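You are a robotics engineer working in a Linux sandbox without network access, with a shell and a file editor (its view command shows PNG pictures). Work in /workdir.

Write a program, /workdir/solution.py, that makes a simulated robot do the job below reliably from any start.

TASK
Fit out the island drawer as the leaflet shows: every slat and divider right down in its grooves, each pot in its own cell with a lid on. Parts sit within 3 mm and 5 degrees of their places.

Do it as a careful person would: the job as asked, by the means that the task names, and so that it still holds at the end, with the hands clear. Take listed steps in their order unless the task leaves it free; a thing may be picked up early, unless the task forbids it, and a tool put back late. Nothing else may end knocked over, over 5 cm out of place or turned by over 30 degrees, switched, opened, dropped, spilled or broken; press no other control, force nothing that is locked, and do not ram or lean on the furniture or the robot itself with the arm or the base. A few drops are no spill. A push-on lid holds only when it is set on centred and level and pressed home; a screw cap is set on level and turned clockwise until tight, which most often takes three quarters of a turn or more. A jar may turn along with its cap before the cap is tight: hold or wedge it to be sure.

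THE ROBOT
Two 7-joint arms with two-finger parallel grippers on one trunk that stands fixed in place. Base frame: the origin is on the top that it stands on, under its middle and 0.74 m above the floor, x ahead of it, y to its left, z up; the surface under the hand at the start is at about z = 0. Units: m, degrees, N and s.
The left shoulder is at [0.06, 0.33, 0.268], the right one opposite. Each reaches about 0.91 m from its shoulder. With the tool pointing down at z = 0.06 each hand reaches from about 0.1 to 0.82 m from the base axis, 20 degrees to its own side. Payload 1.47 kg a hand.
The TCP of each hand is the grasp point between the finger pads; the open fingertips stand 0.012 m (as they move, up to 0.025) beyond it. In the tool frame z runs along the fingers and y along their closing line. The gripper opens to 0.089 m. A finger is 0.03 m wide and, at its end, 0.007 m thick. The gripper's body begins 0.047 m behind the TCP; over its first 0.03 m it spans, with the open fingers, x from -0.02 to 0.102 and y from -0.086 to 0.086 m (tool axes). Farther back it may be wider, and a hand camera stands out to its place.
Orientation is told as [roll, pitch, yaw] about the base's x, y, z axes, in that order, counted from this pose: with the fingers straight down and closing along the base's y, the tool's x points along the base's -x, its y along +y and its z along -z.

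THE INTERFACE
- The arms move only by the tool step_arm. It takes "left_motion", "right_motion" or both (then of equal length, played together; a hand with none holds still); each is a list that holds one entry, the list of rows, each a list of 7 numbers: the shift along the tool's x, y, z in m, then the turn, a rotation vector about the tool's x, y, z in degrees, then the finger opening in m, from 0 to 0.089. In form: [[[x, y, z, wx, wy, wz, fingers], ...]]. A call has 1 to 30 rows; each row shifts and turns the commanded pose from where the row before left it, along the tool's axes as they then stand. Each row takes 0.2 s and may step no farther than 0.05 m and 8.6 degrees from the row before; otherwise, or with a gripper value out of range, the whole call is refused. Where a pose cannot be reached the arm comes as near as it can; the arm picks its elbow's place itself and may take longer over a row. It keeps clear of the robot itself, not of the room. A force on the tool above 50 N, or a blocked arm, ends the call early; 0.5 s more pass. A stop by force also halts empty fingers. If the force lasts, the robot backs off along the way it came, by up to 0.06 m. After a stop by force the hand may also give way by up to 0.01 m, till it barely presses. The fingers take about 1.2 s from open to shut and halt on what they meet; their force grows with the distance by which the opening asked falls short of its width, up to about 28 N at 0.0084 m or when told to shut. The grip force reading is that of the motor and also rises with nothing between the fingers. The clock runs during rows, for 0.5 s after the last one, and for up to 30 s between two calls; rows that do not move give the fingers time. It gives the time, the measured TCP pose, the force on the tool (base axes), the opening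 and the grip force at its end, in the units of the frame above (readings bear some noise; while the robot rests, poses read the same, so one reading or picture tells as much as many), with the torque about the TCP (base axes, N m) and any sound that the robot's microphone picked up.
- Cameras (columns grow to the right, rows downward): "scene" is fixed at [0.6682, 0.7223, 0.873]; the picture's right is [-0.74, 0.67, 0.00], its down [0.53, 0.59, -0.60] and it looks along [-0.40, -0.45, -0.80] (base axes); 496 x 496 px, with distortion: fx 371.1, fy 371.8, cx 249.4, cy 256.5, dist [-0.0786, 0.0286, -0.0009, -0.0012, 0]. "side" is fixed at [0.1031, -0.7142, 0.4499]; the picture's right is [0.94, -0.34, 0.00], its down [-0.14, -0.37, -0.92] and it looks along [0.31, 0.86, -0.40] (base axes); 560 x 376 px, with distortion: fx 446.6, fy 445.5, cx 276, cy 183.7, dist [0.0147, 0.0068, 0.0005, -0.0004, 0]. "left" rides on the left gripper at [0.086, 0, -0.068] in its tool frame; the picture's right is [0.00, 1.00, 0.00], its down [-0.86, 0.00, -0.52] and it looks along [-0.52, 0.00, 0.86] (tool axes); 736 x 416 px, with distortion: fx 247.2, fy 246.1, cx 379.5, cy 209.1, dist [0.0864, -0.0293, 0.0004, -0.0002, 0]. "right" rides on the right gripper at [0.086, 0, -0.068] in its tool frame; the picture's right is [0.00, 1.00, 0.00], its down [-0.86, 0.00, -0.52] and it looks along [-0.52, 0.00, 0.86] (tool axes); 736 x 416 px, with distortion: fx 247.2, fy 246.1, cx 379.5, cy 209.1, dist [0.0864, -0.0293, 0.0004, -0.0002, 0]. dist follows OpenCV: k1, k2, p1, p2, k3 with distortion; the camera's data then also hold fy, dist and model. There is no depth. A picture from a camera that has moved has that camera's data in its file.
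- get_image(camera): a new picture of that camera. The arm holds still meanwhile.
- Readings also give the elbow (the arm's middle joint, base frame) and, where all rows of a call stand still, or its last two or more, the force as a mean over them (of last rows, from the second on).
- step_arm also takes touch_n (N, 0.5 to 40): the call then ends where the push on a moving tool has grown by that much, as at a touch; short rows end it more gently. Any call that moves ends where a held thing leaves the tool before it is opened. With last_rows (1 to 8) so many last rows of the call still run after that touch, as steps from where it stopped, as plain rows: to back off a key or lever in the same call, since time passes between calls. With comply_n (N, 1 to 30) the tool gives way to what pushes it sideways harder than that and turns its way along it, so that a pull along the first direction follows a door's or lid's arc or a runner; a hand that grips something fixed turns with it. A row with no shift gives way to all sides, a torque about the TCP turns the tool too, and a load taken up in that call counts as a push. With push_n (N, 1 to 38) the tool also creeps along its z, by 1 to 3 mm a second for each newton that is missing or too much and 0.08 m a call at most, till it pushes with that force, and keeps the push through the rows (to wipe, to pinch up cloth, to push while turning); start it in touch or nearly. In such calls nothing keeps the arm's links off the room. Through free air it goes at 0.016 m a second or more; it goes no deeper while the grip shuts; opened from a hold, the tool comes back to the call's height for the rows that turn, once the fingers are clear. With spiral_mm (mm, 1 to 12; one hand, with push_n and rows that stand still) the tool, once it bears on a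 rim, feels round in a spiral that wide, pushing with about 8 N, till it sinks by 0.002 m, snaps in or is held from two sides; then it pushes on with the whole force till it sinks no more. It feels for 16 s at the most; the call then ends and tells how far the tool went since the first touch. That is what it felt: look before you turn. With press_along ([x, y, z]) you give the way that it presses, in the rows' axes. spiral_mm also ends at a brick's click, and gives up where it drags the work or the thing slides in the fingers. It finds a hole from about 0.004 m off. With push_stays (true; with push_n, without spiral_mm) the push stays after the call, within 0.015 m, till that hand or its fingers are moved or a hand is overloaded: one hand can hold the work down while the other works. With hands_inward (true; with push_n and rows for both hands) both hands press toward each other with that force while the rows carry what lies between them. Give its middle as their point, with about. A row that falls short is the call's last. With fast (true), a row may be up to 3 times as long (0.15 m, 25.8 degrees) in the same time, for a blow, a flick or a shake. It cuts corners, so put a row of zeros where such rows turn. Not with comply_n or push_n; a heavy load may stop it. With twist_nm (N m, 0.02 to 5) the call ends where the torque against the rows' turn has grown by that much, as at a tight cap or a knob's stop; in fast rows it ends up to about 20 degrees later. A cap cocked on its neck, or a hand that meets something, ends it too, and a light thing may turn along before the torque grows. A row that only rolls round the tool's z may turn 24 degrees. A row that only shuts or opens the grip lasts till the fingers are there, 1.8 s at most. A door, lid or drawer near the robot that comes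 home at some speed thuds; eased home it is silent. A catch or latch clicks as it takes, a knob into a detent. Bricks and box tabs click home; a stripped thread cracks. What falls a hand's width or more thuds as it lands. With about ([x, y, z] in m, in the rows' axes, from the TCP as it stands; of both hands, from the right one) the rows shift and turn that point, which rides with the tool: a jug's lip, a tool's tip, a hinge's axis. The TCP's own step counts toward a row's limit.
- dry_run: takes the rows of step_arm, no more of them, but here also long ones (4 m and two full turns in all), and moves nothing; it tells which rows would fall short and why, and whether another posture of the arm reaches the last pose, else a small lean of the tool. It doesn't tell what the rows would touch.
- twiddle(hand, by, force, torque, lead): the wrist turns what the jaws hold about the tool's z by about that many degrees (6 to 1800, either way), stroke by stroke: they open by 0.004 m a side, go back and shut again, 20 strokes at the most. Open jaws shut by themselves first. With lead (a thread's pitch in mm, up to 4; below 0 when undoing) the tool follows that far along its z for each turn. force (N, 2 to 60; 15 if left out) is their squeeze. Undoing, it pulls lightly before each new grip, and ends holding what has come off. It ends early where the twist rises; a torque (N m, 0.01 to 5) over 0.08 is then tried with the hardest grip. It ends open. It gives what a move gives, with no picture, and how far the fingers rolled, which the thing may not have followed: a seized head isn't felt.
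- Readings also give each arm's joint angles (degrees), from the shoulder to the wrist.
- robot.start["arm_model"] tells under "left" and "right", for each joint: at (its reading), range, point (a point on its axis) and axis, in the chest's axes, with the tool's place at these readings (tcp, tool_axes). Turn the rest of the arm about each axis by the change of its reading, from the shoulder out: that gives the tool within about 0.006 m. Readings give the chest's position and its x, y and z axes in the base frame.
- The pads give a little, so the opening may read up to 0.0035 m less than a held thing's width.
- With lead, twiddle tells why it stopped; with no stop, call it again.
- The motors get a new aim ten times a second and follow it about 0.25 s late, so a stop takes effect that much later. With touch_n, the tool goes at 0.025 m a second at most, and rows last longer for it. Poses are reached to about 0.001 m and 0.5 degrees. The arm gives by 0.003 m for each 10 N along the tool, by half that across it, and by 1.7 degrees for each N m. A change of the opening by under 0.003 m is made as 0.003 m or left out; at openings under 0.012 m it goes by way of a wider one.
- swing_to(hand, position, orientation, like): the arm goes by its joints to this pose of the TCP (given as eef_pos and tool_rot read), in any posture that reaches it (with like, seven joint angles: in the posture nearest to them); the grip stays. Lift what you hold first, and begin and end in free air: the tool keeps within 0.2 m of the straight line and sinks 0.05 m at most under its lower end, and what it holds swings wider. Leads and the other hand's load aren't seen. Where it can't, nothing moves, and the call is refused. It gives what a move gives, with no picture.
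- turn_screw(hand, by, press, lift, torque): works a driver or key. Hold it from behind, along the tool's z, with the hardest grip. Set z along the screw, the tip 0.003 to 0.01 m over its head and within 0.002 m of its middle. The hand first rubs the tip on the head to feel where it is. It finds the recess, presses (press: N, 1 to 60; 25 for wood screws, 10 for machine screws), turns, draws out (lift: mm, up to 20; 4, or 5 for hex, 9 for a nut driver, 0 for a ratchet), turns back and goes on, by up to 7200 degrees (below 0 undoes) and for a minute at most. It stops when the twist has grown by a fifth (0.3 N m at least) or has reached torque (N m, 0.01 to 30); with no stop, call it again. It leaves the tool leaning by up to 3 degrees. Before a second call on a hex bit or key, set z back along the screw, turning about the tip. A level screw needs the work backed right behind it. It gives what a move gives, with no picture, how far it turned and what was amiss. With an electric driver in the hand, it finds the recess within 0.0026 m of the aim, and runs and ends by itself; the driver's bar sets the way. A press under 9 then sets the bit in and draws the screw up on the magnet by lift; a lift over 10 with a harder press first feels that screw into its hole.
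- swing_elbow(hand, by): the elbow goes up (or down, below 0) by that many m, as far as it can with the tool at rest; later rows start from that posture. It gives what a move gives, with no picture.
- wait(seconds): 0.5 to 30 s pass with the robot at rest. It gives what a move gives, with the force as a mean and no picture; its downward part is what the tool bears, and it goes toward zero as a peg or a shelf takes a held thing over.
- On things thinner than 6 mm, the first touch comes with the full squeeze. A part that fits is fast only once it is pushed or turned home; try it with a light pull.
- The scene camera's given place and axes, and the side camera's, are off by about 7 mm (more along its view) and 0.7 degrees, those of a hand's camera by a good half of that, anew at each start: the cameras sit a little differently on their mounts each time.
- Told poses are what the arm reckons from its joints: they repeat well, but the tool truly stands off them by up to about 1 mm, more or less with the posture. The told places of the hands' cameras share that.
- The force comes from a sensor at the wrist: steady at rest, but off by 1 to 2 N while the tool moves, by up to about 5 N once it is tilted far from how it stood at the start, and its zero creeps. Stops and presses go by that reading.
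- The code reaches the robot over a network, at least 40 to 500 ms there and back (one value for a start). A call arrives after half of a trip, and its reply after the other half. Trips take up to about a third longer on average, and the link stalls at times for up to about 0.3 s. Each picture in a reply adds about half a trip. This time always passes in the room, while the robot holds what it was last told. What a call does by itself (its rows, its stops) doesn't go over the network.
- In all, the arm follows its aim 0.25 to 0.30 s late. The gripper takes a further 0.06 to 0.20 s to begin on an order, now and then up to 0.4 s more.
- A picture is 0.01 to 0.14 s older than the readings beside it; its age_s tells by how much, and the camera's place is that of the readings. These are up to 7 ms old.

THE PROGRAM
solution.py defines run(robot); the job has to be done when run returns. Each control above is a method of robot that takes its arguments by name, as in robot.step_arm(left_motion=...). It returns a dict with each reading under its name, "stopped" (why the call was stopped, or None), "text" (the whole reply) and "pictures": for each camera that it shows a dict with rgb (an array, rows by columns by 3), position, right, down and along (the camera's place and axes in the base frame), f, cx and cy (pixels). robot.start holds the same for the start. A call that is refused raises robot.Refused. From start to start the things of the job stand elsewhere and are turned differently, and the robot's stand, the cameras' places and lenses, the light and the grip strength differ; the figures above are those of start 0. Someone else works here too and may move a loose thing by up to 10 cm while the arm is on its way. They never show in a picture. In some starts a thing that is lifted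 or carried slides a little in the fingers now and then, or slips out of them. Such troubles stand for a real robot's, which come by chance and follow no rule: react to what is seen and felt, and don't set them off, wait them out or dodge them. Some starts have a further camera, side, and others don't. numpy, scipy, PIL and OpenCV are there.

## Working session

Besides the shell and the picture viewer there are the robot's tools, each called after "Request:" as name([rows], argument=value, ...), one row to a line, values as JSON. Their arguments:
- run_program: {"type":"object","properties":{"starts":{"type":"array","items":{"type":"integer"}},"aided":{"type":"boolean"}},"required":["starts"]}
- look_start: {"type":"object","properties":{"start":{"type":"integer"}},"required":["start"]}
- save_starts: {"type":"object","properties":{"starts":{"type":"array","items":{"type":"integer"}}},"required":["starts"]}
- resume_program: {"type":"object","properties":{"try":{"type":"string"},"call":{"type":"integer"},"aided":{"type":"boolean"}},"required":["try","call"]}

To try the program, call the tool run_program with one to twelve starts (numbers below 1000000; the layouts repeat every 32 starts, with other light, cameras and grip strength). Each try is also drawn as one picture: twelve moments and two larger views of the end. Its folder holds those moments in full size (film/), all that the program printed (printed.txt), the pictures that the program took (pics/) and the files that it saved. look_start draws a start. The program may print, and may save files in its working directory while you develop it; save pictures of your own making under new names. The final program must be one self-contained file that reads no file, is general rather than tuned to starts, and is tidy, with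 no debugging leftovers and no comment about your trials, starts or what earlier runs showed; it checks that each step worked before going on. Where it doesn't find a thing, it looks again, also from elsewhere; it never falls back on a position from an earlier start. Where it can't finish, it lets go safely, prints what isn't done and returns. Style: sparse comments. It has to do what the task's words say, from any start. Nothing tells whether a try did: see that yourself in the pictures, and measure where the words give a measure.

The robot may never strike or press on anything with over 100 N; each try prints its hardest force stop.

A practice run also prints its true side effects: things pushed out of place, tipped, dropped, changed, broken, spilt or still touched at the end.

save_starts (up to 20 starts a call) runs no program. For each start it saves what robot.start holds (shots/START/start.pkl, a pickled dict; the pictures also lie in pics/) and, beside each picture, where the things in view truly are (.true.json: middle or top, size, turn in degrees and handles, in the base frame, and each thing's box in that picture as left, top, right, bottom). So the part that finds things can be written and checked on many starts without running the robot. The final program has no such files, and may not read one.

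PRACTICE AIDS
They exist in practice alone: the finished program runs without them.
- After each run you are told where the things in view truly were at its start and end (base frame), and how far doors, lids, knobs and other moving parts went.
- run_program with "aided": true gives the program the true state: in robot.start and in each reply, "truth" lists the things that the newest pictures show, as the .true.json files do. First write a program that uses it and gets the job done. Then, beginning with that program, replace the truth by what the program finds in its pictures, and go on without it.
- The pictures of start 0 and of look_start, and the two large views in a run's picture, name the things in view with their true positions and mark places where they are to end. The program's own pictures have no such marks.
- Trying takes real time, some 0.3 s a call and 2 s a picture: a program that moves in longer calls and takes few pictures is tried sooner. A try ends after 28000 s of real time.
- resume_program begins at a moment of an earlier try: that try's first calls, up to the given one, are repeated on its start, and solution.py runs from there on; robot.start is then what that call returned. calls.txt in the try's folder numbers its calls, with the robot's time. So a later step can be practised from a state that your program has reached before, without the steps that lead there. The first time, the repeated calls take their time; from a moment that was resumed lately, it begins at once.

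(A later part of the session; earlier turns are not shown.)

```bash
cd /workdir && ls && wc -l src/*.py && cat build.py && cat src/f_job.py
```

```text
base.py
build.py
dbg.py
dev.py
drops.py
e1.py
e2.py
e3.py
e4.py
e5.py
e6.py
ed.py
fit0.py
fit1.py
fit2.py
geo.py
kin.py
lg.sh
mont.py
pics
raw.sh
runs
shots
solution.py
src
src_011
src_016
src_019
src_022
start0
sum.py
t1.py
t10.py
t11.py
t12.py
t13.py
t14.py
t15.py
t16.py
t17.py
t18.py
t19.py
t2.py
t20.py
t21.py
t22.py
t23.py
t24.py
t25.py
t26.py
t27.py
t28.py
t29.py
t3.py
t30.py
t31.py
t32.py
t33.py
t34.py
t35.py
t36.py
t37.py
t38.py
t4.py
t5.py
t6.py
t7.py
t8.py
t9.py
tab.py
tab2.py
tmp
x1.py
x2.py
x3.py
x4.py
x5.py
  258 src/a_model.py
  181 src/b_view.py
  192 src/c_find.py
  176 src/d_hand.py
  177 src/e_grip.py
  630 src/f_job.py
 1614 total
import glob,sys,re
src=''.join(open(f).read() for f in sorted(glob.glob('/workdir/src/*.py')))
a=sys.argv[1:]
if a and a[0]=='final':
    src=''.join(l for l in src.splitlines(True) if not l.rstrip().endswith('#dbg'))
else:
    k=[x for x in a if x.endswith('.pkl')]
    src+=open('/workdir/dbg.py').read()+f"RESUME={('/workdir/'+k[0] if k else None)!r}\n"
    src+=''.join(open(x).read() for x in a if x.endswith('.py'))
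compile(src,'solution.py','exec')
open('/workdir/solution.py','w').write(src)
print(len(src.splitlines()),'lines')


# ---------------------------------------------------------------- what is where

SURE = 0.6
FIXED, SLIDING, VIEW_PLAY = spread(1e-3, 1e-4), spread((10, 10, 0.005), (0.001, 0.001, 2)), spread(0.7, 0.15)
QUARTERS = np.array([0, 90, 180, -90])
LOOKOUTS = ((0.36, -0.1), (0.35, 0.55), (0.35, 0.25), (0.3, -0.3), (0.52, -0.1), (0.3, 0.75), (0.5, 0.55), (0.22, 0.05))


class Scene:
    def __init__(self, robot):
        self.hands = [Hand(robot, side) for side in ("left", "right")]
        self.drawer = Body("drawer", DRAWER, "pale")
        self.layout = leaflet_layout()
        self.parts = [place.at(None) for place in self.layout]
        self.seated = {}
        self.overviews, self.vanished = [], []
        self.turn = 0

    def others(self, *parts):
        return [body for body in (self.drawer, *self.parts) if body.T is not None and body not in parts]

    def loose(self):
        return [part for part in self.parts if part not in self.seated.values()]

    def vacant(self):
        return [place for place in self.layout if place not in self.seated]

    def over_drawer(self, points, margin=0.0):
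        return (np.abs(apply(inv(self.drawer.T), points)[..., :2]) < DRAWER.high[:2] + margin).all(-1)

    def clear_for(self, hand):
        for other in self.hands:
            if other is not hand and apart(other.T, other.berth) > 0.02:
                other.travel(other.berth)

    def look_round(self, hand, target, yaws, distance, slant, count=4):
        self.clear_for(hand)
        views = []
        for yaw in yaws:
            options = (viewpoint(target, yaw + turn, distance, slant + lean)
                       for lean in (0, -15, 15) for turn in (0, 20, -20))
            T = next((T for T in options if hand.reaches(T, raised(T))), None)
            if T is not None and len(views) < count:
                try:
                    hand.travel(T)
                except Setback:
                    continue
                if hand.opening < OPEN and not hand.load:
                    hand.set_fingers(OPEN)
                views.append(hand.look())
        return views

    def anchor(self, views):
        """Corrects the views' places by the drawer that they show."""
        fit(self.drawer.at(self.drawer.T), views, self.others(self.drawer), (4, 3, 2, 1.5), FIXED, VIEW_PLAY)

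    def follow_drawer(self, views):
        """Measures the drawer again, as it has some play, and moves what is seated in it along."""
        before = self.drawer.T
        fit(self.drawer, views, self.others(self.drawer), (4, 3, 2, 1.5), SLIDING, spread(0.3, 0.05))
        self.drawer.T = pose(*self.drawer.T[:2, 3], yaw=heading(self.drawer.T))
        note(" drawer", show(inv(before) @ self.drawer.T))  #dbg
        for part in self.seated.values():
            part.T = self.drawer.T @ inv(before) @ part.T

    def find_drawer(self):
        for x, y in itertools.product((0.35, 0.5), (0.2, 0.4, 0, -0.2)):
            views = self.look_round(self.hands[y < 0.1], np.array([x, y, 0]), (90, -90), 0.45, 0, 1)
            for merit, body in search(self.drawer, views, [], (x - 0.3, y - 0.35, 0.04), (x + 0.35, y + 0.35, 0.06)):
                if merit > 0.7:
                    self.drawer.T = pose(*body.T[:2, 3], yaw=heading(body.T))
                    return
        raise Setback("the drawer is nowhere to be seen")

    def calibrate(self, hand, turn):
        """Fits the camera's mount and colour gains to the empty drawer, and tells whether that worked."""
        centre, camera = self.drawer.T[:3, 3], hand.camera
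        views = self.look_round(hand, centre, QUARTERS + 90 + turn, 0.25, 28)
        for aside, yaw in zip((0.2 * Y, 0.12 * X, -0.22 * Y, -0.06 * X), QUARTERS + turn):
            views += self.look_round(hand, centre + aside, [yaw], 0.32, 0)
        if len(views) < 3:
            return False
        drawer, camera.fix = self.drawer.at(self.drawer.T), np.eye(4)
        fit(drawer, views, [], (10, 8, 5, 3, 2, 1.5, 1.5), SLIDING, spread(0.1, 0.02), spread(4, 0.5))
        floor = apply(drawer.T, lattice((-0.08, -0.1, FLOOR), (0.08, 0.1, FLOOR), 0.01))
        shades = np.vstack([view.image[view.index(view.project(floor[view.shows(floor, [])]))] for view in views])
        camera.gain, camera.calibrated = camera.gain * FLOOR_GREY / np.median(shades, axis=0), True
        for view in views:
            view.develop()
        note("cal", hand.side, len(views), show(drawer.T), show(camera.fix), evidence(drawer, views, []))  #dbg
        if evidence(drawer, views, []) < SURE + 0.1:
            return False
        if hand is self.hands[0]:
            self.drawer.T = pose(*drawer.T[:2, 3], yaw=heading(drawer.T))
        return True

    def review(self, views, target, radius):
        """Measures the loose parts round the target again, and forgets those that aren't there."""
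        if self.over_drawer(target, 0.03):
            self.anchor(views)
        for part in self.others(self.drawer, *self.seated.values()):
            inner, others = apply(part.T, part.shape.filling[::7]), self.others(part)
            good = [view for view in views if view.shows(inner, others).mean() > 0.3]
            if part.distance([target], 1)[0] < radius and len(good) > 1:
                part.T = stance(part)
                merit = track(part, good, others, spread(2, 1))
                note("  review", part.name, round(merit, 2), show(part.T), truth(part)) if merit < 0.7 else 0  #dbg
                if merit < SURE:
                    self.vanished.append(part.at(part.T))
                    part.T = None

    def handiest(self, point):
        return min(self.hands, key=lambda hand: abs(hand.stretch(point) - 0.4))

    def survey(self, target, distance=0.35):
        """Looks at a spot from all sides and searches it for the parts whose places aren't known."""
        target = np.array([*target[:2], 0.02])
        views = self.look_round(self.handiest(target), target, QUARTERS + self.turn, distance, 18)
        keep("survey", views=views, job=self, target=target, distance=distance)  #dbg
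        if len(views) > 1:
            self.take_in(views, target, 0.85 * distance)
            self.overviews = self.overviews[:8] + views

    def doubt(self, body, views):
        """What speaks against a find: that nothing holds it up, or that it leans and few views show it."""
        points = apply(body.T, body.shape.points)
        afloat = all(other.distance(points).min() > 0.003 for other in self.others() + self.vanished)
        glimpsed = sum(view.shows(points, []).mean() > 0.5 for view in views) < 3 and tilt(stance(body)) > 5
        return afloat * np.interp(points[:, 2].min(), (0.008, 0.028), (0, 0.2)) + 0.12 * glimpsed

    def take_in(self, views, target, radius):
        self.review(views, target, 0.6 * radius)
        names = dict.fromkeys(part.name for part in sorted(self.parts, key=lambda part: -part.shape.radius))
        for posture, name in itertools.product((STANDING, LYING, LEANING), names):
            missing = [part for part in self.parts if part.name == name and part.T is None]
            corners = (*(target[:2] - radius), 0), (*(target[:2] + radius), posture.top)
            found = search(missing[0], views, self.others(), *corners, posture, len(missing)) if missing else []
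            for merit, body in found[:len(missing)]: note("found" if merit - self.doubt(body, views) > posture.needed else "  junk", name, posture is STANDING, round(merit, 2), show(body.T), truth(body))  #dbg
            found = [body for merit, body in found if merit - self.doubt(body, views) > posture.needed]
            for part, body in zip(missing, found):
                part.T = body.T

    def hunt(self, wanted):
        for spot in LOOKOUTS:
            if any(part.T is None for part in wanted):
                self.survey(spot)

    def unseen(self, points):
        """The share of the points that are off the drawer and where no picture has shown free air."""
        free = self.over_drawer(points, 0.03)
        for view in self.overviews:
            free |= view.coloured("bench", points)
        return 1 - free.mean()

    def blindness(self, tool, gap):
        """How far the gripper's underside, and its fingertips if they come down to the bench, go into the unseen."""
        underside = apply(tool, lattice((-0.04, -0.05, -0.047), (0.115, 0.05, -0.047), 0.02))
        corner = np.array([0.017, gap / 2 + 0.008, fingertip(gap)])
        tips = apply(tool, lattice(corner * (-1, -1, 1), corner, 1))
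        return self.unseen(underside) + (3 * self.unseen(tips) if tips[:, 2].min() < 0.011 else 0)

    def free_spots(self, part, attitude):
        """Poses for the part on bare bench, the nearest to the drawer first, and last on a side wall."""
        low, step, counts = np.array([0.15, -0.45, 0]), 0.005, (110, 260, 1)
        cells = low + step * np.indices(counts).reshape(3, -1).T
        bare = np.any([view.coloured("bench", cells) for view in self.overviews], axis=0)
        for body in self.others(part):
            bare &= body.distance(cells + 0.01 * Z) > 0.01
        bare = cv2.medianBlur(np.pad(bare.reshape(counts[:2]), 40).astype(np.uint8), 5)
        room = step * cv2.distanceTransform(bare, cv2.DIST_L2, 3)
        centre = self.drawer.T[:3, 3]
        spots = [spot for spot in lattice(cells[0], cells[-1], 0.025) if self.handiest(centre).stretch(spot) < 0.66]
        spots.sort(key=lambda spot: norm(spot - centre))
        for margin, spot, yaw in itertools.product((0.03, 0.012), spots, QUARTERS):
            T = pose(*spot, yaw=yaw) @ attitude
            points = apply(T, part.shape.points[::9])
            if room[tuple(np.round((points - low)[:, :2] / step + 40).astype(int).T)].min() > margin:
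                yield shifted(T, -points[:, 2].min() * Z)
        if part.shape in (SLAT, CROSS) and tilt(attitude) < 1:
            y = -np.sign(centre[1]) * (INSIDE[1] + WALL / 2)
            yield from (self.drawer.T @ pose(0, y, RIM + part.shape.high[2], yaw=yaw) for yaw in (0, 180))

    def sits(self, part, place, views):
        """Measures a part that should be in its place, forgets it if it isn't there, and tells whether it is home."""
        shape, goal = part.shape, self.drawer.T @ place.T
        part.T = goal
        if shape.round:
            merit = track(part, views, self.others(part), spread(3, 3) if shape is LID else spread((3, 3, 0.5), 0.3))
        else:
            merit = track(part, views, self.others(part), spread((0.3, 0.2, 2), (0.2, 1, 0.2)),
                          np.outer((0.003, 0.007, 0.014, 0.021), Z))
        off = inv(goal) @ part.T
        raised_by = off[2, 3] + abs(off[2, 0]) * shape.high[0]
        centred = norm(off[:2, 3]) < (0.0018 if shape is POT else 0.0024 if shape is LID else 0.004)
        home = merit > SURE - 0.1 and centred and raised_by < 0.0027 and tilt(off) < 4
        note(" sits", self.layout.index(place), home, round(merit, 2), show(off), truth(part))  #dbg
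        if home:
            part.T = shifted(goal, (part.T - goal)[:3, 3] * (1, 1, 0) * shape.round)
        elif merit < SURE + 0.15:
            part.T = None
        return home

    def confirm(self, hand, part, place):
        """Looks closely at a part in its place, from more sides if in doubt."""
        self.seated.pop(place, None)
        target, views = (self.drawer.T @ place.T)[:3, 3], []
        for yaw in (heading(hand.T @ DOWN), heading(hand.T @ DOWN) + 180):
            views += self.look_round(hand, target, QUARTERS + yaw, 0.21, 20, 2)
            keep("placed", views=views, job=self, part=part, place=place)  #dbg
            if len(views) > 1:
                part.T = self.drawer.T @ place.T
                self.anchor(views)
                if self.sits(part, place, views):
                    self.seated[place] = part
                    return
        if part.T is None:
            self.survey(target, 0.28)

    def inspect(self):
        """Checks again all that was put in, a closed pot by its lid."""
        centre = self.drawer.T[:3, 3]
        hand = self.handiest(centre)
        views = self.look_round(hand, centre, QUARTERS, 0.27, 18)
        keep("inspect", views=views, job=self)  #dbg
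        if len(views) > 2:
            self.follow_drawer(views)
        if views:
            self.anchor(views)
        for place, part in list(self.seated.items()):
            closed = place.shape is POT and sum(norm((other.T - place.T)[:2, 3]) < 0.01 for other in self.seated) > 1
            if not closed and not (views and self.sits(part, place, views)):
                self.confirm(hand, part, place)


# ---------------------------------------------------------------- the job

Plan = namedtuple("Plan", "hand part grip goal")
MEETING = (0.37, 0, 0.24)
TRIES = 12


class Job(Scene):
    def __init__(self, robot):
        super().__init__(robot)
        self.botched = []
        self.nudges = Counter()
        self.handled = None

    def wariness(self, tool):
        """A cost that grows with each earlier failure of the fingers in about this pose."""
        return sum(3 * np.exp(-norm((tool - T)[:3, 3]) / 0.03 - 2 * norm(np.cross(tool[:3, 1], T[:3, 1])))
                   for T in self.botched)

    def ways_to_take(self, part, stand, grips, extra):
        for grip in grips:
            tool, gap = stand @ grip.T @ pose(yaw=grip.skew), grip.width + 2 * grip.room
            if (tool[2, 2] < -0.6 or extra) and self.wariness(tool) < 3.5:
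                free = clearance(tool, gap, [*self.others(part), *extra])
                if free > (0.006 if extra else 0):
                    risk = 0 if extra else 4 * self.blindness(tool, gap) + 8 * (1 + tool[2, 2])
                    yield grip.cost + self.wariness(tool) + risk + 600 * max(0, 0.005 - free), grip
< truncated lines 361-429 >
... @ inv(hand.grip.T), part.shape.corners)[:, 2].min() for T in (start, end))
        tallest = max(apply(body.T, body.shape.points)[:, 2].max() for body in self.others(part))
        height = max(tallest + hanging + 0.028, start[2, 3], end[2, 3])
        stops = start, end = raised(start, height), raised(end, height)
        hand.go(start, speed=0.05)
        if part.shape in (SLAT, CROSS):
            outward = [(T[:3, 3] - hand.chain.shoulder) * (1, 1, 0) for T in stops]
            stops = [shifted(T, np.clip(norm(v), 0.28, 0.38) * unit(v) - v) for T, v in zip(stops, outward)]
        hand.go(stops[0], *hand.route(*stops, 10), end)

    def release(self, hand, back=0.04):
        hand.load.T, hand.load = hand.T @ inv(hand.grip.T), None
        hand.set_fingers(hand.grip.width + 0.008)
        hand.move(hand.aim @ pose(z=-back), speed=0.05)

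    def perch(self, hand, shape, goal):
        """The pose of a bar standing on a wall or slat that runs its way, beside its goal."""
        T = inv(self.drawer.T) @ goal
        if shape is SLAT:
            T[1, 3] = (INSIDE[1] + WALL / 2) * (1 if T[1, 3] > -0.01 and hand.side == "left" else -1)
        elif not shape.round:
            T[:2, 3] = (CROSS_X, 0.85 * T[1, 3]) if shape is DIVIDER else (INSIDE[0] + WALL / 2, 0)
        T[2, 3] = (SLAT_TOP if shape is DIVIDER else RIM) - shape.low[2]
        return self.drawer.T @ T

    def square_up(self, hand, goal):
        """Stands the held bar on its perch, which levels it and tells how low it hangs."""
        perch = self.perch(hand, hand.load.shape, goal)
        self.carry(hand, perch)
        if hand.move(shifted(perch @ hand.grip.T, -0.015 * Z), speed=0.014, touch_n=7):
            raise Setback("it found nothing to stand on")
        hand.rest()
        held = hand.T @ inv(hand.grip.T)
        note(" touch", round((perch - held)[2, 3] * 1e3, 1), hand.wrench)  #dbg
        hand.grip = hand.grip._replace(T=inv(pose(*held[:2, 3], perch[2, 3], yaw=heading(held))) @ hand.T)
        end = shifted(goal @ hand.grip.T, (RIM - FLOOR + 0.02) * Z)
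        hand.go(raised(hand.aim, end[2, 3]), end, speed=0.08)

    def measure_load(self, hand):
        """The tool's pose in the frame of its load, from a picture that also shows the drawer."""
        part, view = hand.load, hand.look()
        part.T = view.tool @ inv(hand.grip.T)
        self.anchor([view])
        part.T = view.tool @ inv(hand.grip.T)
        expected = part.T  #dbg
        others, depth = self.others(part), 0.3 if part.shape is DIVIDER else 3
        if part.shape.round:
            merit = track(part, [view], others, spread((0.5, 0.5, 3), 0.3), np.outer((-0.003, -0.006, -0.009), Z))
        else:
            leeway, gripped = spread((1, 0.5, depth), (0.2, 0.1, 0.3)), part.T
            merit = track(part, [view], others, leeway, (0.0015 * Z, -0.0015 * Z))
            slid, slides = part.at(gripped), np.outer(np.arange(-0.012, 0.013, 0.002), part.T[:3, 0])
            if track(slid, [view], others, leeway, slides) > merit + 0.15:
                part.T = slid.T
        note(" inhand", round(merit, 2), show(inv(expected) @ part.T), truth(part), hand.gap)  #dbg
        keep("inhand", view=view, job=self, part=part, grip=hand.grip.T)  #dbg
        if part.shape is DIVIDER:
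            part.T = shifted(part.T, 0.0008 * hand.T[:3, 0])  # the one end in view looks short
        if not part.shape.round:
            part.T[2, 3] = (hand.T @ inv(hand.grip.T))[2, 3]
        return inv(part.T) @ hand.T

    def put_in(self, hand, goal):
        part = hand.load
        off = apply(part.T, part.shape.corners) - apply(goal, part.shape.corners)
        entered = np.abs(off[:, :2]).max() < 0.01 and off[:, 2].max() < (0.005 if part.shape is LID else 0.035)
        for attempt in range(3):
            if entered and not attempt:
                hand.go(shifted(hand.aim, 0.003 * Z))
            elif part.shape.round:
                self.carry(hand, goal)
            else:
                self.square_up(hand, goal)
            feed = Feed(hand, goal, self.measure_load(hand))
            if part.shape is POT:
                done = feed.pot(self.shortfall(shifted(goal @ feed.hold, -0.003 * Z), hand.grip, part) - 0.003)
            else:
                done = feed.lid() if part.shape is LID else feed.bar()
            if done:
                hand.grip = hand.grip._replace(T=feed.hold)
                return self.release(hand)
        raise Setback("it won't go in")

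    def set_aside(self, hand):
        """Sets the load down on bare bench, upright if the grip allows, or failing that on what is under it."""
        part, grip = hand.load, hand.grip
        attitude = np.eye(4) if from_top(grip) else frame((DOWN @ inv(grip.T))[:3, :3])

        def suits(T):
            tool, gap = T @ grip.T, grip.width + 0.008
            return (hand.stretch(T[:3, 3]) < 0.62 and self.blindness(tool, gap) < 0.03
                    and clearance(tool, gap, self.others(part)) > 0.004 and hand.reaches(tool, raised(tool, 0.25)))

        spot = next(filter(suits, self.free_spots(part, attitude)), None)
        note("ASIDE", spot is not None and show(spot))  #dbg
        if spot is not None:
            with suppress(Setback):
                self.carry(hand, spot)
        if hand.load:
            hand.move(shifted(hand.aim, -hand.aim[2, 3] * Z), speed=0.014, touch_n=4)
            self.release(hand)

    def meetings(self, giver, grip):
        """Poses in front of the chest in which the giver can offer a part with its top toward the other hand."""
        outward = np.sign(giver.chain.shoulder[1])
        for lean, spin in itertools.product((45, 60, 75, 90), range(0, 360, 45)):
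            T = frame((pose(roll=-outward * lean) @ pose(yaw=spin) @ DOWN @ inv(grip.T))[:3, :3], MEETING)
            offered = -outward * T[1, 2] > 0.4 and abs(T[0, 2]) < 0.4 and tilt(T) < lean + 10
            if offered and giver.reaches(T @ grip.T, T @ grip.T @ pose(z=-0.1)):
                yield T

    def handover(self, giver, part, grip):
        """A plan for the other hand to take over, by its top, a part that is held with this grip."""
        takers, grips = [hand for hand in self.hands if hand is not giver], top_grips(part.shape)
        for T in self.meetings(giver, grip):
            holder = [gripper(T @ grip.T, grip.width + 0.008)]
            grips = [way for _, way in self.ways_to_take(part, T, grips, holder)]
            plan = next(self.plans({part: T}, [], grips, takers, holder), None)
            if plan or not grips:
                return plan
        return None

    def rescue(self, part):
        """A plan for picking up a part as it lies, and one for handing it over if that is needed and possible."""
        plans = list(itertools.islice(self.plans({part: part.T}, [], all_grips(part.shape), self.hands), 100))
        for plan in plans:
            onward = None if from_top(plan.grip) else self.handover(plan.hand, part, plan.grip)
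            if onward or from_top(plan.grip):
                return plan, onward
        return plans[0] if plans else None, None

    def sweeps(self, part):
        """Strokes of the shut fingers that move a part toward open room, from behind it or on top of it."""
        points, others = apply(part.T, np.vstack([part.shape.points[::3], part.shape.filling[::7]])), self.others(part)
        top = points[points[:, 2] > points[:, 2].max() - 0.004].mean(0)

        def gaps(shift):
            return np.min([body.distance(points + shift) for body in others], axis=0)

        for yaw, length in itertools.product(heading(self.drawer.T) + np.arange(0, 360, 22.5), (0.01, 0.02, 0.035)):
            axes = pose(*part.T[:2, 3], yaw=yaw)
            stroke, (x, y, z) = length * axes[:3, 1], apply(inv(axes), points).T
            if min(gaps(share * stroke).min() for share in (0.3, 0.6, 1)) < min(gaps(0).min(), 0) - 0.0015:
                continue
            cost = 4 * self.unseen(points + stroke) - 600 * gaps(stroke).mean() - 60 * length
            starts = [(0, apply(axes, (0, y[ahead].min() - 0.016, height)))
                      for height in np.arange(z.min() + 0.002, z.max(), 0.002)
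                      if (ahead := (np.abs(x) < 0.013) & (z > height + 0.0025)).any()]
            for on_top, start in [*starts, (1, top - 0.002 * Z)]:
                tool = frame(axes[:3, :3], start) @ DOWN @ pose(z=-fingertip(0))
                sweep = stroke + (1 - on_top) * 0.007 * axes[:3, 1]
                if all(clearance(shifted(tool, share * sweep), 0, others) > 0.0012 for share in (0, 0.5, 1)):
                    yield cost + 2 * on_top + 2 * self.blindness(tool, 0) + self.wariness(tool), tool, sweep
                    break

    def nudge(self, part):
        self.handled = part
        options = sorted(self.sweeps(part), key=itemgetter(0))
        for (_, tool, sweep), hand in itertools.product(options, self.hands):
            if hand.reaches(tool, shifted(tool, sweep), raised(tool)):
                note("NUDGE", part.name, hand.side, show(part.T), show(tool @ DOWN), sweep * 1e3)  #dbg
                self.botched.append(tool)
                self.clear_for(hand)
                hand.travel(raised(tool))
                hand.set_fingers(0)
                hand.move(tool, touch_n=3, speed=0.02)
                hand.move(shifted(hand.aim, sweep), touch_n=8, speed=0.02)
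                return hand.go(raised(hand.aim))
        raise Setback("the fingers can't get at it")

    def stand_up(self, parts):
        """Takes one of the parts a step nearer to standing on bare bench, if need be by making room round it."""
        for part in parts:
            part.T = stance(part)
            plan, onward = self.rescue(part)
            if plan:
                note("HANDOVER" if onward else "RESTAGE", part.name, plan.hand.side, show(part.T), show(part.T @ plan.grip.T @ DOWN), plan.grip.width)  #dbg
                hand = plan.hand
                self.clear_for(hand)
                self.take(hand, part, plan.grip)
                if onward:
                    self.carry(hand, onward.goal)
                    part.T = hand.T @ inv(hand.grip.T)
                    self.take(onward.hand, part, onward.grip, [gripper(hand.T, hand.grip.width + 0.008)])
                    self.release(hand, 0.1)
                    hand = onward.hand
                    self.clear_for(hand)
                return self.set_aside(hand)
        points = apply(parts[0].T, parts[0].shape.points)
        self.nudges[parts[0]] += 1
        for place, beside in self.seated.items():
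            if self.nudges[parts[0]] % 3 == 0 and beside.shape is DIVIDER and beside.distance(points).min() < 0.025:
                note("UNSEAT", self.layout.index(place))  #dbg
                return self.stand_up([self.seated.pop(place)])
        return self.nudge(parts[0])

    def goal(self, place):
        """Where to put a part: a lid goes nearly over its pot's middle."""
        T = self.drawer.T @ place.T
        for pot in self.seated.values():
            off = (pot.T - T)[:3, 3] * (1, 1, 0)
            if place.shape is LID and pot.shape is POT and norm(off) < 0.01:
                T = shifted(T, 0.7 * off)
        return T

    def install(self, place):
        """Puts a part into the place, or makes one ready. What lies astray on the drawer comes first."""
        wanted = [part for part in self.loose() if part.name == place.name]
        self.hunt(wanted)
        known = self.others(self.drawer, *self.seated.values())
        parts = [part for part in known if self.over_drawer(apply(part.T, part.shape.points), -0.003).any()]
        parts = parts or [part for part in known if part in wanted]
        if not parts:
            raise Setback("none is to be seen")
        stands = {part: stance(part) for part in parts if part in wanted}
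        goals = [self.goal(place) @ turn for turn in likenesses(place.shape)]
        for hand, part, grip, goal in self.plans(stands, goals, top_grips(place.shape), self.hands):
            note("==", self.layout.index(place), place.name, hand.side, show(part.T), show(grip.T @ DOWN), grip.room, round(heading(goal)))  #dbg
            part.T = stands[part]
            self.clear_for(hand)
            self.take(hand, part, grip)
            self.put_in(hand, goal)
            return self.confirm(hand, part, place)
        self.stand_up(parts)
        self.find_again()

    def let_go(self):
        for hand in self.hands:
            with suppress(Setback):
                if hand.load:
                    with suppress(Setback):
                        self.clear_for(hand)
                    self.set_aside(hand)

    def find_again(self):
        part, self.handled = self.handled, None
        if part in self.loose() and part.T is not None:
            spot, part.T = part.T[:3, 3], None
            self.survey(spot, 0.28)

    def recover(self):
        """Frees the hands and takes stock anew, from other sides than before."""
        at_drawer = any(self.over_drawer(hand.T[:3, 3], 0.05) for hand in self.hands)
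        self.turn += 40
        self.let_go()
        self.find_again()
        if at_drawer:
            for spot in LOOKOUTS[:3]:
                self.survey(spot)
            self.inspect()

    def do(self):
        if self.drawer.T is None:  #dbg
            self.prepare()  #dbg
        tries = Counter()
        while self.vacant():
            place = self.vacant()[0]
            tries[place] += 1
            if tries[place] > TRIES:
                return
            checkpoint(self, self.layout.index(place))  #dbg
            try:
                self.install(place)
                if all(other.shape is not place.shape for other in self.vacant()):
                    self.inspect()
            except Setback as reason:
                print(f"{place.name}: {reason}")
                note("SETBACK", reason, *[show(hand.T) for hand in self.hands if apart(hand.T, hand.berth) > 0.02], self.handled and truth(self.handled))  #dbg
                with suppress(Setback):
                    self.recover()

    def prepare(self):
        self.find_drawer()
        for hand in self.hands:
            if not any(self.calibrate(hand, turn) for turn in (0, 30, 60)):
                raise Setback(f"the {hand.side} camera can't be calibrated")
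        self.hunt(self.parts)

    def finish(self):
        self.let_go()
        for hand in self.hands:
            with suppress(Setback):
                hand.travel(hand.berth)
        missing = Counter(place.name for place in self.vacant())
        if missing:
            print("Not in place:", ", ".join(f"{count} x {name}" for name, count in missing.items()))
        else:
            print("The drawer is fitted out.")


def run(robot):
    job = Job(robot)
    try:
        job.prepare()
        job.do()
    except Setback as reason:
        print(f"Stopped: {reason}")
    finally:
        job.finish()
```

```bash
cd /workdir && cat src/e_grip.py && sed -n 265,335p src/f_job.py
```

```text
# ---------------------------------------------------------------- grips and feeding in

# T is the tool's pose in the part's frame, width what the fingers close on, room how far each stands off before,
# and skew by how many degrees their closing turns the part.
Grip = namedtuple("Grip", "T width room cost skew", defaults=[0])


def grips_at(tips, width, cost):
    T = tips @ DOWN @ pose(z=-fingertip(width))
    return [Grip(T, width, min(0.007, (OPEN - width) / 2), cost), Grip(T, width, 0.0035, cost + 1.5)]


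@cache
def top_grips(shape):
    """The grips with which a part can be put in."""
    top, grips = shape.high[2], []
    if shape.round:
        width, depths = (0.054, (0.013, 0.01, 0.0065)) if shape is POT else (0.015, (0.0115,))
        for yaw, depth in itertools.product(range(0, 360, 15), depths):
            grips += grips_at(pose(z=top - depth, yaw=yaw), width, (depths[0] - depth) * 200)
        return grips
    offsets = (0, -0.014, 0.014) if shape is DIVIDER else np.arange(-3, 4) * 0.02
    depths = (0.019, 0.01) if shape is DIVIDER else (0.025, 0.014)
    for x, yaw, pitch, depth in itertools.product(offsets, (0, 180), (0, -12, 12, -24, 24), depths):
        cost = 8 * abs(x) / shape.high[0] + abs(pitch) / 10 + (depths[0] - depth) * 300
        grips += grips_at(pose(x, 0, top - depth, pitch=pitch, yaw=yaw), 2 * shape.high[1], cost)
    return grips


@cache
def all_grips(shape):
    """Grips from every side, down to those that only catch a corner, for a part that has fallen or is hemmed in."""
    lines = [pose(roll=90), *(pose(yaw=yaw) for yaw in range(0, 180, 15 if shape.round else 90))]
    grips = list(top_grips(shape))
    for piece, line, pitch in itertools.product([LID, KNOB] if shape is LID else [shape], lines, range(0, 360, 15)):
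        side = line @ pose(pitch=pitch)
        x, y, z = apply(inv(side), piece.outline(100 * line[:3, 0])[0]).T
        width, middle, whole = np.ptp(y), (y.min() + y.max()) / 2, apply(inv(side), shape.points)
        faces = y > y.max() - 0.0005, y < y.min() + 0.0005
        for offset in np.arange(-8, 9) * (shape.radius + 0.008) / 8 if width < 0.08 else ():
            top = min(z[face & (np.abs(x - offset) < 0.01)].max(initial=-1) for face in faces)
            along, across = np.abs(whole[:, :2] - (offset, middle)).T
            lowest = max(whole[(along < 0.016) & (across > width / 2 + 0.001), 2].max(initial=-1),
                         whole[along < 0.115, 2].max(initial=-0.5) - 0.058)
            for depth, yaw in itertools.product((0.019, 0.0105, 0.0048), (0, 180)):
                cost = 5 - 150 * depth + 3 * abs(offset) / shape.radius + 3 * (shape.round and line is lines[0])
                if top - depth > lowest:
                    grips += grips_at(side @ pose(offset, middle, top - depth, yaw=yaw), width, cost)
    return grips + [grip._replace(cost=grip.cost + 2.5, skew=skew)
                    for grip in grips if shape is DIVIDER and grip.room > 0.006 for skew in (-10, 10)]


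def from_top(grip):
    return grip.T[2, 2] < -0.85


def likenesses(shape):
    """The turns about its upright that leave a shape as it was."""
    return [pose(yaw=yaw) for yaw in range(0, 360, 90 if shape.round else 360 if shape is SLAT else 180)]


def stance(body):
    """The body's pose with its top up where that is a matter of choice, and level if it is nearly so."""
    T = body.T @ FLIPS[2] if body.shape is DIVIDER and body.T[2, 2] < 0 else body.T
    if tilt(T) < 4 and abs(T[2, 0]) * body.shape.high[0] < 0.002:
        return pose(*T[:3, 3], yaw=0 if body.shape.round else heading(T))
    if body.shape.round:
        return pose(*T[:3, 3], pitch=tilt(T), yaw=np.degrees(np.arctan2(T[1, 2], T[0, 2])))
    return T


@cache
def gripper_points(gap):
    return np.vstack([lattice(low, high, 0.006 if high[2] > -0.01 else 0.02) for low, high in gripper_boxes(gap)])


def gripper(tool, gap):
    return Body("gripper", Shape(gripper_boxes(gap), step=0.02), None, tool)


def clearance(tool, gap, bodies):
    points = apply(tool, gripper_points(round(gap, 4)))
    points = points[points[:, 2] < tool[2, 3] + 0.13]
    near = [body for body in bodies if norm((body.T - tool)[:3, 3]) < body.shape.radius + 0.2]
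    return np.min([points[:, 2] + 0.001, *(body.distance(points, 0.01) for body in near)], initial=0.01)


class Feed:
    """Lowers a held part to its seat, working it about where it catches."""

    def __init__(self, hand, goal, hold):
        self.hand, self.goal, self.hold, self.shape = hand, goal, hold, hand.load.shape
        self.unloaded, self.aside = hand.wrench, 0

    @property
    def left(self):
        return (self.hand.T - self.goal @ self.hold)[2, 3]

    def bearing(self):
        """How hard the part is held up, and at which end, from -1 to 1."""
        wrench = self.hand.wrench - self.unloaded
        up, lopsided = wrench[2], -wrench[3:] @ self.goal[:3, 1] / self.shape.high[0]
        up = max(0.4 * up + 0.6 * abs(lopsided), up - 0.7) if self.shape in (SLAT, CROSS) else up - 0.7
        return up, np.clip(lopsided / max(up, 1), -1, 1)

    def hover(self, height):
        self.hand.go(shifted(self.goal @ self.hold, height * Z), speed=0.04)

    def lower(self, height, force, speed=0.006):
        """Goes down, yielding to a push from the side or else making up for the arm's own drift."""
        aside = (self.hand.wrench - self.unloaded)[:3] * (1, 1, 0)
        if norm(aside) > 1.5 and not self.shape.round:
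            now = self.hand.T @ inv(self.hold)
            self.goal = shifted(self.goal, (now - self.goal)[:3, 3] * (1, 1, 0) + 0.0001 * aside + 0.0002 * unit(aside))
        drift = (self.goal @ self.hold - self.hand.T)[:3, 3] * (0.7, 0.7, 0)
        free = self.hand.move(shifted(self.hand.aim, drift + (height - self.left) * Z), speed=speed, touch_n=force)
        self.tell("lower", round(height * 1e3), int(free))  #dbg
        return free

    def work(self, count):
        """Wags the caught end and leaves it a little aside, drawing it inward or, if it isn't known, to and fro."""
        (up, end), centre = self.bearing(), self.hand.aim @ inv(self.hold)
        share, size = np.linspace(0, 1, 30)[1:], 0.001 + 0.0005 * count
        known = self.shape is not DIVIDER and abs(end) > 0.5
        along = np.minimum(0.003 * share, 0.0008) if known else size * np.sin(2 * np.pi * share)
        aside = (-1) ** count * RANDOM.uniform(0.0003, 0.0008) * known
        across = min(1.2 * size, 0.0018) * np.sin(6 * np.pi * share) + (aside - self.aside) * share
        sink = max(0.0005, 0.0018 - 0.0003 * up - known) * share
        turn = np.degrees(across * end / max(self.shape.high[0], 0.08))
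        steps = [pose(-np.copysign(1, end) * x, y, yaw=yaw) for x, y, yaw in zip(along, across, turn)]
        path = [shifted(centre @ step @ self.hold, -z * Z) for step, z in zip(steps, sink)]
        self.hand.play([*path, path[-1]])
        self.goal, self.aside = self.goal @ steps[-1], aside
        self.tell("work", size)  #dbg

    def bar(self):
        """Goes by small steps till both ends are in their grooves: a caught end soon turns the bar in the fingers."""
        self.hover(min(self.left, RIM - FLOOR + 0.007))
        self.lower(min(self.left, RIM - FLOOR + 0.001), 5)
        catches, clear = 0, 1
        while clear < 8:
            if clear < 3 or self.left > SLAT_TOP - FLOOR - 0.003:
                free = self.lower(self.left - (0.003 if clear else 0.0015), 5)
            else:
                free = self.lower(-0.004, 5 + 2 * catches, 0.012)
            if self.left < 0.0018:
                return True
            clear += 1
            if not free or self.bearing()[0] > 0.6:
                if catches == 4:
                    break
                self.work(catches)
                catches, clear = catches + 1, 0
        return False

    def pot(self, lowest):
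        self.hover(min(self.left, RIM - FLOOR + 0.018))
        for height, speed in ((0.014, 0.015), (lowest + 0.005, 0.008), (lowest, 0.006)):
            if self.left > height and not self.lower(height, 3, speed):
                break
        return self.left < 0.015

    def lid(self):
        """Tries round about till the plug goes into the mouth and the flange bears."""
        centre = self.goal
        for offset in (np.zeros(3), *0.0015 * circle(5)):
            self.goal = shifted(centre, offset)
            self.hover(min(self.left + 0.003, 0.018))
            self.lower(min(self.left, 0.01), 2.5)
            if self.lower(-0.006, 2.5, 0.005):
                return False
            if self.left < 0.0035:
                return True
        return False
    def tell(self, *a): note("  ", *a, show(inv(self.goal) @ self.hand.T @ inv(self.hold))[[0, 1, 2, 5]], self.hand.wrench - self.unloaded, np.array(self.bearing()))  #dbg
    def plans(self, stands, goals, grips, hands, extra=()):
        """Ways to take one of the parts from where it stands to one of the goals, the best first."""
        queue = []
        for part, stand in stands.items():
            ways = self.ways_to_take(part, stand, grips, extra)
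            for (cost, grip), goal, hand in itertools.product(ways, goals or [stand], hands):
                stretch = max(hand.stretch(T[:3, 3]) for T in (stand, goal))
                cost += 2 * stretch + 20 * max(0, stretch - 0.62) + 0.02 * norm(to_twist(inv(stand) @ goal)[3:])
                heapq.heappush(queue, (cost, len(queue), False, Plan(hand, part, grip, goal)))
        while queue:
            cost, order, checked, plan = heapq.heappop(queue)
            take, put = stands[plan.part] @ plan.grip.T, plan.goal @ plan.grip.T
            perch = self.perch(plan.hand, plan.part.shape, plan.goal) @ plan.grip.T if goals else put
            if checked:
                yield plan
            elif plan.hand.reaches(put, raised(put), perch) and plan.hand.reaches(take, lookout(take)):
                short = self.shortfall(put, plan.grip, plan.part) if goals else 0
                if short < (0.008 if plan.part.shape is POT else 0.001):
                    heapq.heappush(queue, (cost + 100 * short, order, True, plan))

    def shortfall(self, tool, grip, part):
        """How far above this pose the fingers have to stay so as to open freely."""
        heights, others = np.arange(0, 0.01, 0.001), self.others(part)
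        return next((z for z in heights if clearance(shifted(tool, z * Z), grip.width + 0.008, others) > 0.001), 0.01)

    def take(self, hand, part, grip, extra=()):
        """Comes down on the part in two steps, measuring it at each, and grips it."""
        self.handled, views, others = part, [], [*self.others(part), *extra]
        origin = part.T  #dbg
        leeway = spread(3, 2) if tilt(part.T) > 0.1 else spread((1, 1, 0.3), (0.05, 0.05, 1))
        leeway[5] *= 0.001 if part.shape.round else 1
        for near in (False, True):
            above = part.T @ grip.T @ pose(z=-0.05)
            hand.go(above) if near else hand.travel(lookout(part.T @ grip.T))
            if hand.opening < OPEN:
                hand.set_fingers(OPEN)
            views.append(hand.look())
            for pads in (holder.T @ pose(z=0.018) for holder in extra if not near):
                swung = [part.at(pads @ pose(pitch=pitch) @ inv(pads) @ part.T) for pitch in range(-12, 13, 3)]
                part.T = max(swung, key=lambda body: track(body, views, others, leeway)).T
            track(part, views, others, leeway)
            merit = evidence(part, views[-1:], others)
            note(" hover", round(merit, 2), show(inv(origin) @ part.T), truth(part))  #dbg
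            if merit < SURE - 0.1:
                keep("moved", views=views, job=self, part=part)  #dbg
                raise Setback("it isn't where it was")
        hand.set_fingers(grip.width + 2 * grip.room)
        tool = part.T @ grip.T @ pose(yaw=grip.skew)
        above = tool @ pose(z=-0.045)
        self.botched.append(tool)
        hand.go(above, speed=0.03)
        if not any(hand.move(tool, touch_n=4, speed=speed) or apart(hand.T, tool) < 0.003 for speed in (0.025, 0.015)):
            hand.move(above, speed=0.05)
            raise Setback("the fingers met something")
        hand.set_fingers(0)
        off = to_twist(inv(tool) @ hand.T)
        note(" grip", hand.gap, off[:3] * 1e3)  #dbg
        if not -0.0035 < hand.gap - grip.width < 0.002:
            hand.set_fingers(max(hand.gap, grip.width) + 2 * grip.room)
            hand.move(above, speed=0.05)
            raise Setback("the fingers missed it")
        self.botched.pop()
        hand.load, hand.grip = part, grip._replace(T=grip.T @ pose(off[0], 0, off[2]))

    def carry(self, hand, goal):
        """Brings the load over the goal, no higher than it takes to clear everything."""
        part, start, end = hand.load, hand.aim, goal @ hand.grip.T
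        hanging = max(T[2, 3] - apply(T @ inv(hand.grip.T), part.shape.corners)[:, 2].min() for T in (start, end))
        tallest = max(apply(body.T, body.shape.points)[:, 2].max() for body in self.others(part))
        height = max(tallest + hanging + 0.028, start[2, 3], end[2, 3])
        stops = start, end = raised(start, height), raised(end, height)
```

```bash
cd /workdir && ls runs | tail -12 && cat lg.sh sum.py dbg.py && ls runs/023_105* | head -20
```

```text
020_start51
020_start54
021_start49
022_start51
023_start100
023_start101
023_start102
023_start103
023_start104
023_start105
023_start106
023_start107
#!/bin/bash
# lg.sh run from to
awk -v a=${2:-0} -v b=${3:-99999} '!($1+0>0) || ($1>=a && $1<=b)' runs/$1/log.txt | grep -v "checkpoint\|junk\|lower \| sits .* True\|hover 0.[89]\|hover 1\| grip \|inhand 0.[6-9]\|touch -*[01]" | cut -c1-190
import sys,glob,re,numpy as np
np.set_printoptions(suppress=True,precision=2,linewidth=170)
S={}
for d in sorted(glob.glob(f'runs/{sys.argv[1]}_*'),key=lambda d:int(d.split('start')[1])):
    L=open(d+'/log.txt').read().split('\n');out=[];cur=''
    for i,l in enumerate(L):
        w=l.split()
        if len(w)<2: continue
        if w[1]=='==': cur=w[2];n=0;wk=0
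        if w[1] in('SETBACK','REFUSED','STOP','SOUND','RESTAGE','HANDOVER','ASIDE'): out.append(f'{w[0]}#{cur} '+' '.join(w[2:] if w[1] in('SETBACK','STOP') else w[1:])[:(60 if 'slipped' in l else 45)])
        if w[1]=='sits':
            v=[float(x) for x in re.search(r'\[(.*?)\]',l)[1].split()]
            if w[3]=='False': out.append(f'{w[0]} sits#{w[2]} {w[4]} {v[:3]}')
            if w[2]==cur: S.setdefault('slat' if int(cur)<4 else 'div' if int(cur)<9 else 'pot' if int(cur)<13 else 'lid',[]).append([float(w[4])]+v[:3]); 
        if w[1]=='work':
            wk+=1
            if wk==3: out.append(f'{w[0]}#{cur} 3works')
        if w[1]=='touch' and abs(float(w[2]))>2.5: out.append(f'{w[0]}#{cur} slid {w[2]}')
        if w[1]=='inhand':
            n+=1
            v=[float(x) for x in re.search(r'\[(.*?)\]',l)[1].split()]
            if n>1 or abs(v[2])>2.5 or abs(v[0])>1.8 or float(w[2])<.45: out.append(f'{w[0]}#{cur} inhand{n} {w[2]} {v[0]},{v[2]} '+' '.join(re.findall(r'true\[.*?\]',l)))
        if w[1]=='END': out.append((L[i-2][:90]+' ' if 'CRASH' in ''.join(L) else 'OK ' if 'fitted out' in open(d+'/printed.txt').read() else 'FAIL ')+' '.join(w[3::2]))
    print(d[9:],f"works {sum(' work ' in l for l in L)}:",' | '.join(o for o in out if 'held thing' not in o))
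for k,v in S.items():
    v=np.array(v);print(k,len(v),'min',v[:,0].min(),'mean',np.median(v[:,1:],0),'std',v[:,1:].std(0))

# ---- debugging harness (not part of the final program)
import pickle, time, traceback, copy, sys, os, io
np.set_printoptions(suppress=True, precision=2, linewidth=200)
STATE = dict(calls=0, clock=0, t0=time.time(), n=0, truth=None, pics=0)
def show(T): return np.round(np.r_[T[:3,3]*1e3, Rotation.from_matrix(T[:3,:3]).as_euler('xyz', degrees=True)], 2)
def fmt(x):
    if isinstance(x, np.ndarray): return '[' + ' '.join(f'{v:.2f}'.rstrip('0').rstrip('.') if abs(v) < 10 else f'{v:.1f}' for v in x.ravel()) + ']'
    if isinstance(x, float): return f'{x:.4g}'
    return str(x)
def note(*a):
    with open('log.txt', 'a') as f: print(f"{STATE['calls']}", *map(fmt, a), file=f)
SHAPES = dict(DRAWER=DRAWER, CROSS=CROSS, SLAT=SLAT, DIVIDER=DIVIDER, POT=POT, LID=LID)
def _make(name): return object.__new__(globals()[name])
class Pk(pickle.Pickler):
    def persistent_id(s, o):
        if isinstance(o, Shape): return [k for k, v in SHAPES.items() if v is o][0]
        if isinstance(o, Spy): return 'robot'
        if o is _make: return 'make'
        if o is _tuple: return 'tuple'
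    def reducer_override(s, o):
        if type(o).__name__ in ('Grip', 'Plan'): return _tuple, (type(o).__name__, tuple(o))
        if type(o).__name__ in ('Job', 'Hand', 'Chain', 'Camera', 'View', 'Body', 'Place', 'Plan', 'Scene', 'Feed', 'Grasp'):
            d = dict(o.__dict__)
            if isinstance(o, View):
                for k in ('image', 'maps', 'clear'): d.pop(k, None)
                d['rgb'] = None
            return _make, (type(o).__name__,), d
        return NotImplemented
def load(path, robot=None):
    made = []
    def make(name): made.append(_make(name)); return made[-1]
    class U(pickle.Unpickler):
        def persistent_load(s, k): return robot if k == 'robot' else make if k == 'make' else _tuple if k == 'tuple' else SHAPES[k]
    r = U(open(path, 'rb')).load()
    import glob, json
    for v in made:
        if isinstance(v, View):
            for f in glob.glob(os.path.dirname(path) + '/pics/*.json') + sorted(glob.glob(os.path.dirname(os.path.dirname(path)) + '/*_' + os.path.basename(os.path.dirname(path)).split('_')[1] + '/pics/*.json'))[::-1]:
                j = json.load(open(f))
                if (j.get('position'), j.get('age_s')) == v.tag: break
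            else: raise KeyError(v.tag)
            v.rgb = cv2.imread(f[:-4] + 'png')[:, :, ::-1].copy(); v.develop()
    for j in made:
        if isinstance(j, Job) and not hasattr(j, 'vanished'): j.vanished = []
        if isinstance(j, Job) and not hasattr(j, 'nudges'): j.nudges = Counter()
        if isinstance(j, Job) and not hasattr(j, 'seated'):
            j.turn, j.handled, j.seated = 0, None, {}
            for pl in j.layout:
                for p in j.parts:
                    if p.name == pl.name and p.T is not None and norm((p.T - j.drawer.T @ pl.T)[:3, 3]) < .006: j.seated[pl] = p; p.T = p.T if p.shape.round else j.drawer.T @ pl.T
    return r
def truth(b):
    if not STATE['truth'] or b.T is None: return ''
    key = b.name.split()[0]
    c = [t for t in STATE['truth'] if key in t['name'] and 'centre' in t]
    if not c: return ''
    t = min(c, key=lambda t: norm(t['centre'] - b.T[:3, 3]))
    return 'true' + fmt(np.round((t['centre'] - b.T[:3, 3]) * 1e3, 1)) + (f" tilt{t['tilt']}" if t.get('tilt') else '')
def _tuple(name, v): return globals()[name](*v)
def keep(tag, **d):
    Pk(open(f"k{STATE['calls']:04d}_{tag}.pkl", 'wb')).dump(d)
def checkpoint(job, index):
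    keep(f'cp{index}', job=job)
    note('-- checkpoint', index, 'clock', STATE['clock'], 'real', int(time.time() - STATE['t0']), 'cpu', int(time.process_time()))
_vi = View.__init__
def _view_init(s, *a):
    _vi(s, *a); s.tag = ([float(x) for x in a[0]['position']], a[0].get('age_s'))
View.__init__ = _view_init
class Spy:
    def __init__(s, r): s.r = r; s.start = r.start; s.Refused = r.Refused
    def __getattr__(s, name):
        def call(**k):
            STATE['calls'] += 1
            try: o = getattr(s.r, name)(**k)
            except s.r.Refused as e:
                note('REFUSED', name, str(e)[:200]); raise
            STATE['clock'] = o.get('clock', STATE['clock'])
            if name == 'get_image' and 'truth' in o: STATE['truth'] = o['truth']
            with open('raw.txt', 'a') as f: print('###', STATE['calls'], name, {a: (np.round(np.sum(b[0], 0)[:6], 4).tolist(), len(b[0]), b[0][-1][6]) if 'motion' in a else b for a, b in k.items()}, '\n', o.get('text'), file=f)
            if o.get('stopped') and 'as much as was asked' not in o['stopped']: note('STOP', o['stopped'][:160])
            snd = [l for l in (o.get('text') or '').split('\n') if 'sound' in l.lower() or 'heard' in l.lower()]
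            if snd: note('SOUND', snd)
            return o
        return call
_run = run
def run(robot):
    robot = Spy(robot)
    try:
        if RESUME:
            STATE['calls'] = int(os.path.basename(RESUME)[1:5])
            job = load(RESUME, robot)['job']
            (experiment if 'experiment' in globals() else Job.do)(job); job.finish()
        else: _run(robot)
    except Exception:
        note('CRASH', traceback.format_exc())
    note('END clock', STATE['clock'], 'real', int(time.time() - STATE['t0']), 'cpu', int(time.process_time()))

DROPS = {}
_carry = Job.carry
def _dropping_carry(job, hand, goal):
    k = job.layout.index(job.vacant()[0]) if job.vacant() else -1
    spec = DROPS.pop(k, None)
    if spec is None: return _carry(job, hand, goal)
    part = hand.load
    if len(spec) == 1:
        go = hand.go
        def cutgo(*poses, **o):
            if len(poses) == 1: return go(*poses, **o)
            path = []
            for a, b in zip([hand.aim, *poses], poses):
                n = max(1, int(np.ceil(apart(a, b, 0.17) / 0.024)))
                path += [a @ from_twist(to_twist(inv(a) @ b) * (q + 1) / n) for q in range(n)]
            i = max(1, int(spec[0] * (len(path) - 2)))
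            for q in range(0, i, 30): hand.play(path[q:min(q + 30, i)])
            hand.opening = hand.grip.width + 0.008
            hand.play(path[i:i + 3])
            note('TEST DROP', k, show(hand.T @ inv(hand.grip.T)))
            hand.set_fingers(0)
        hand.go = cutgo
        try: _carry(job, hand, goal)
        finally: del hand.go
        return _carry(job, hand, goal)
    else:
        x, y, z, roll, pitch = spec
        _carry(job, hand, frame(part.T[:3, :3], (x, y, z)))
        hand.go(hand.aim @ pose(roll=roll, pitch=pitch))
    part.T, hand.load = hand.T @ inv(hand.grip.T), None
    hand.set_fingers(hand.grip.width + 0.02)
    note('TEST DROP', k, show(part.T))
    raise Setback('test drop')
Job.carry = _dropping_carryls: cannot access 'runs/023_105*': No such file or directory
```

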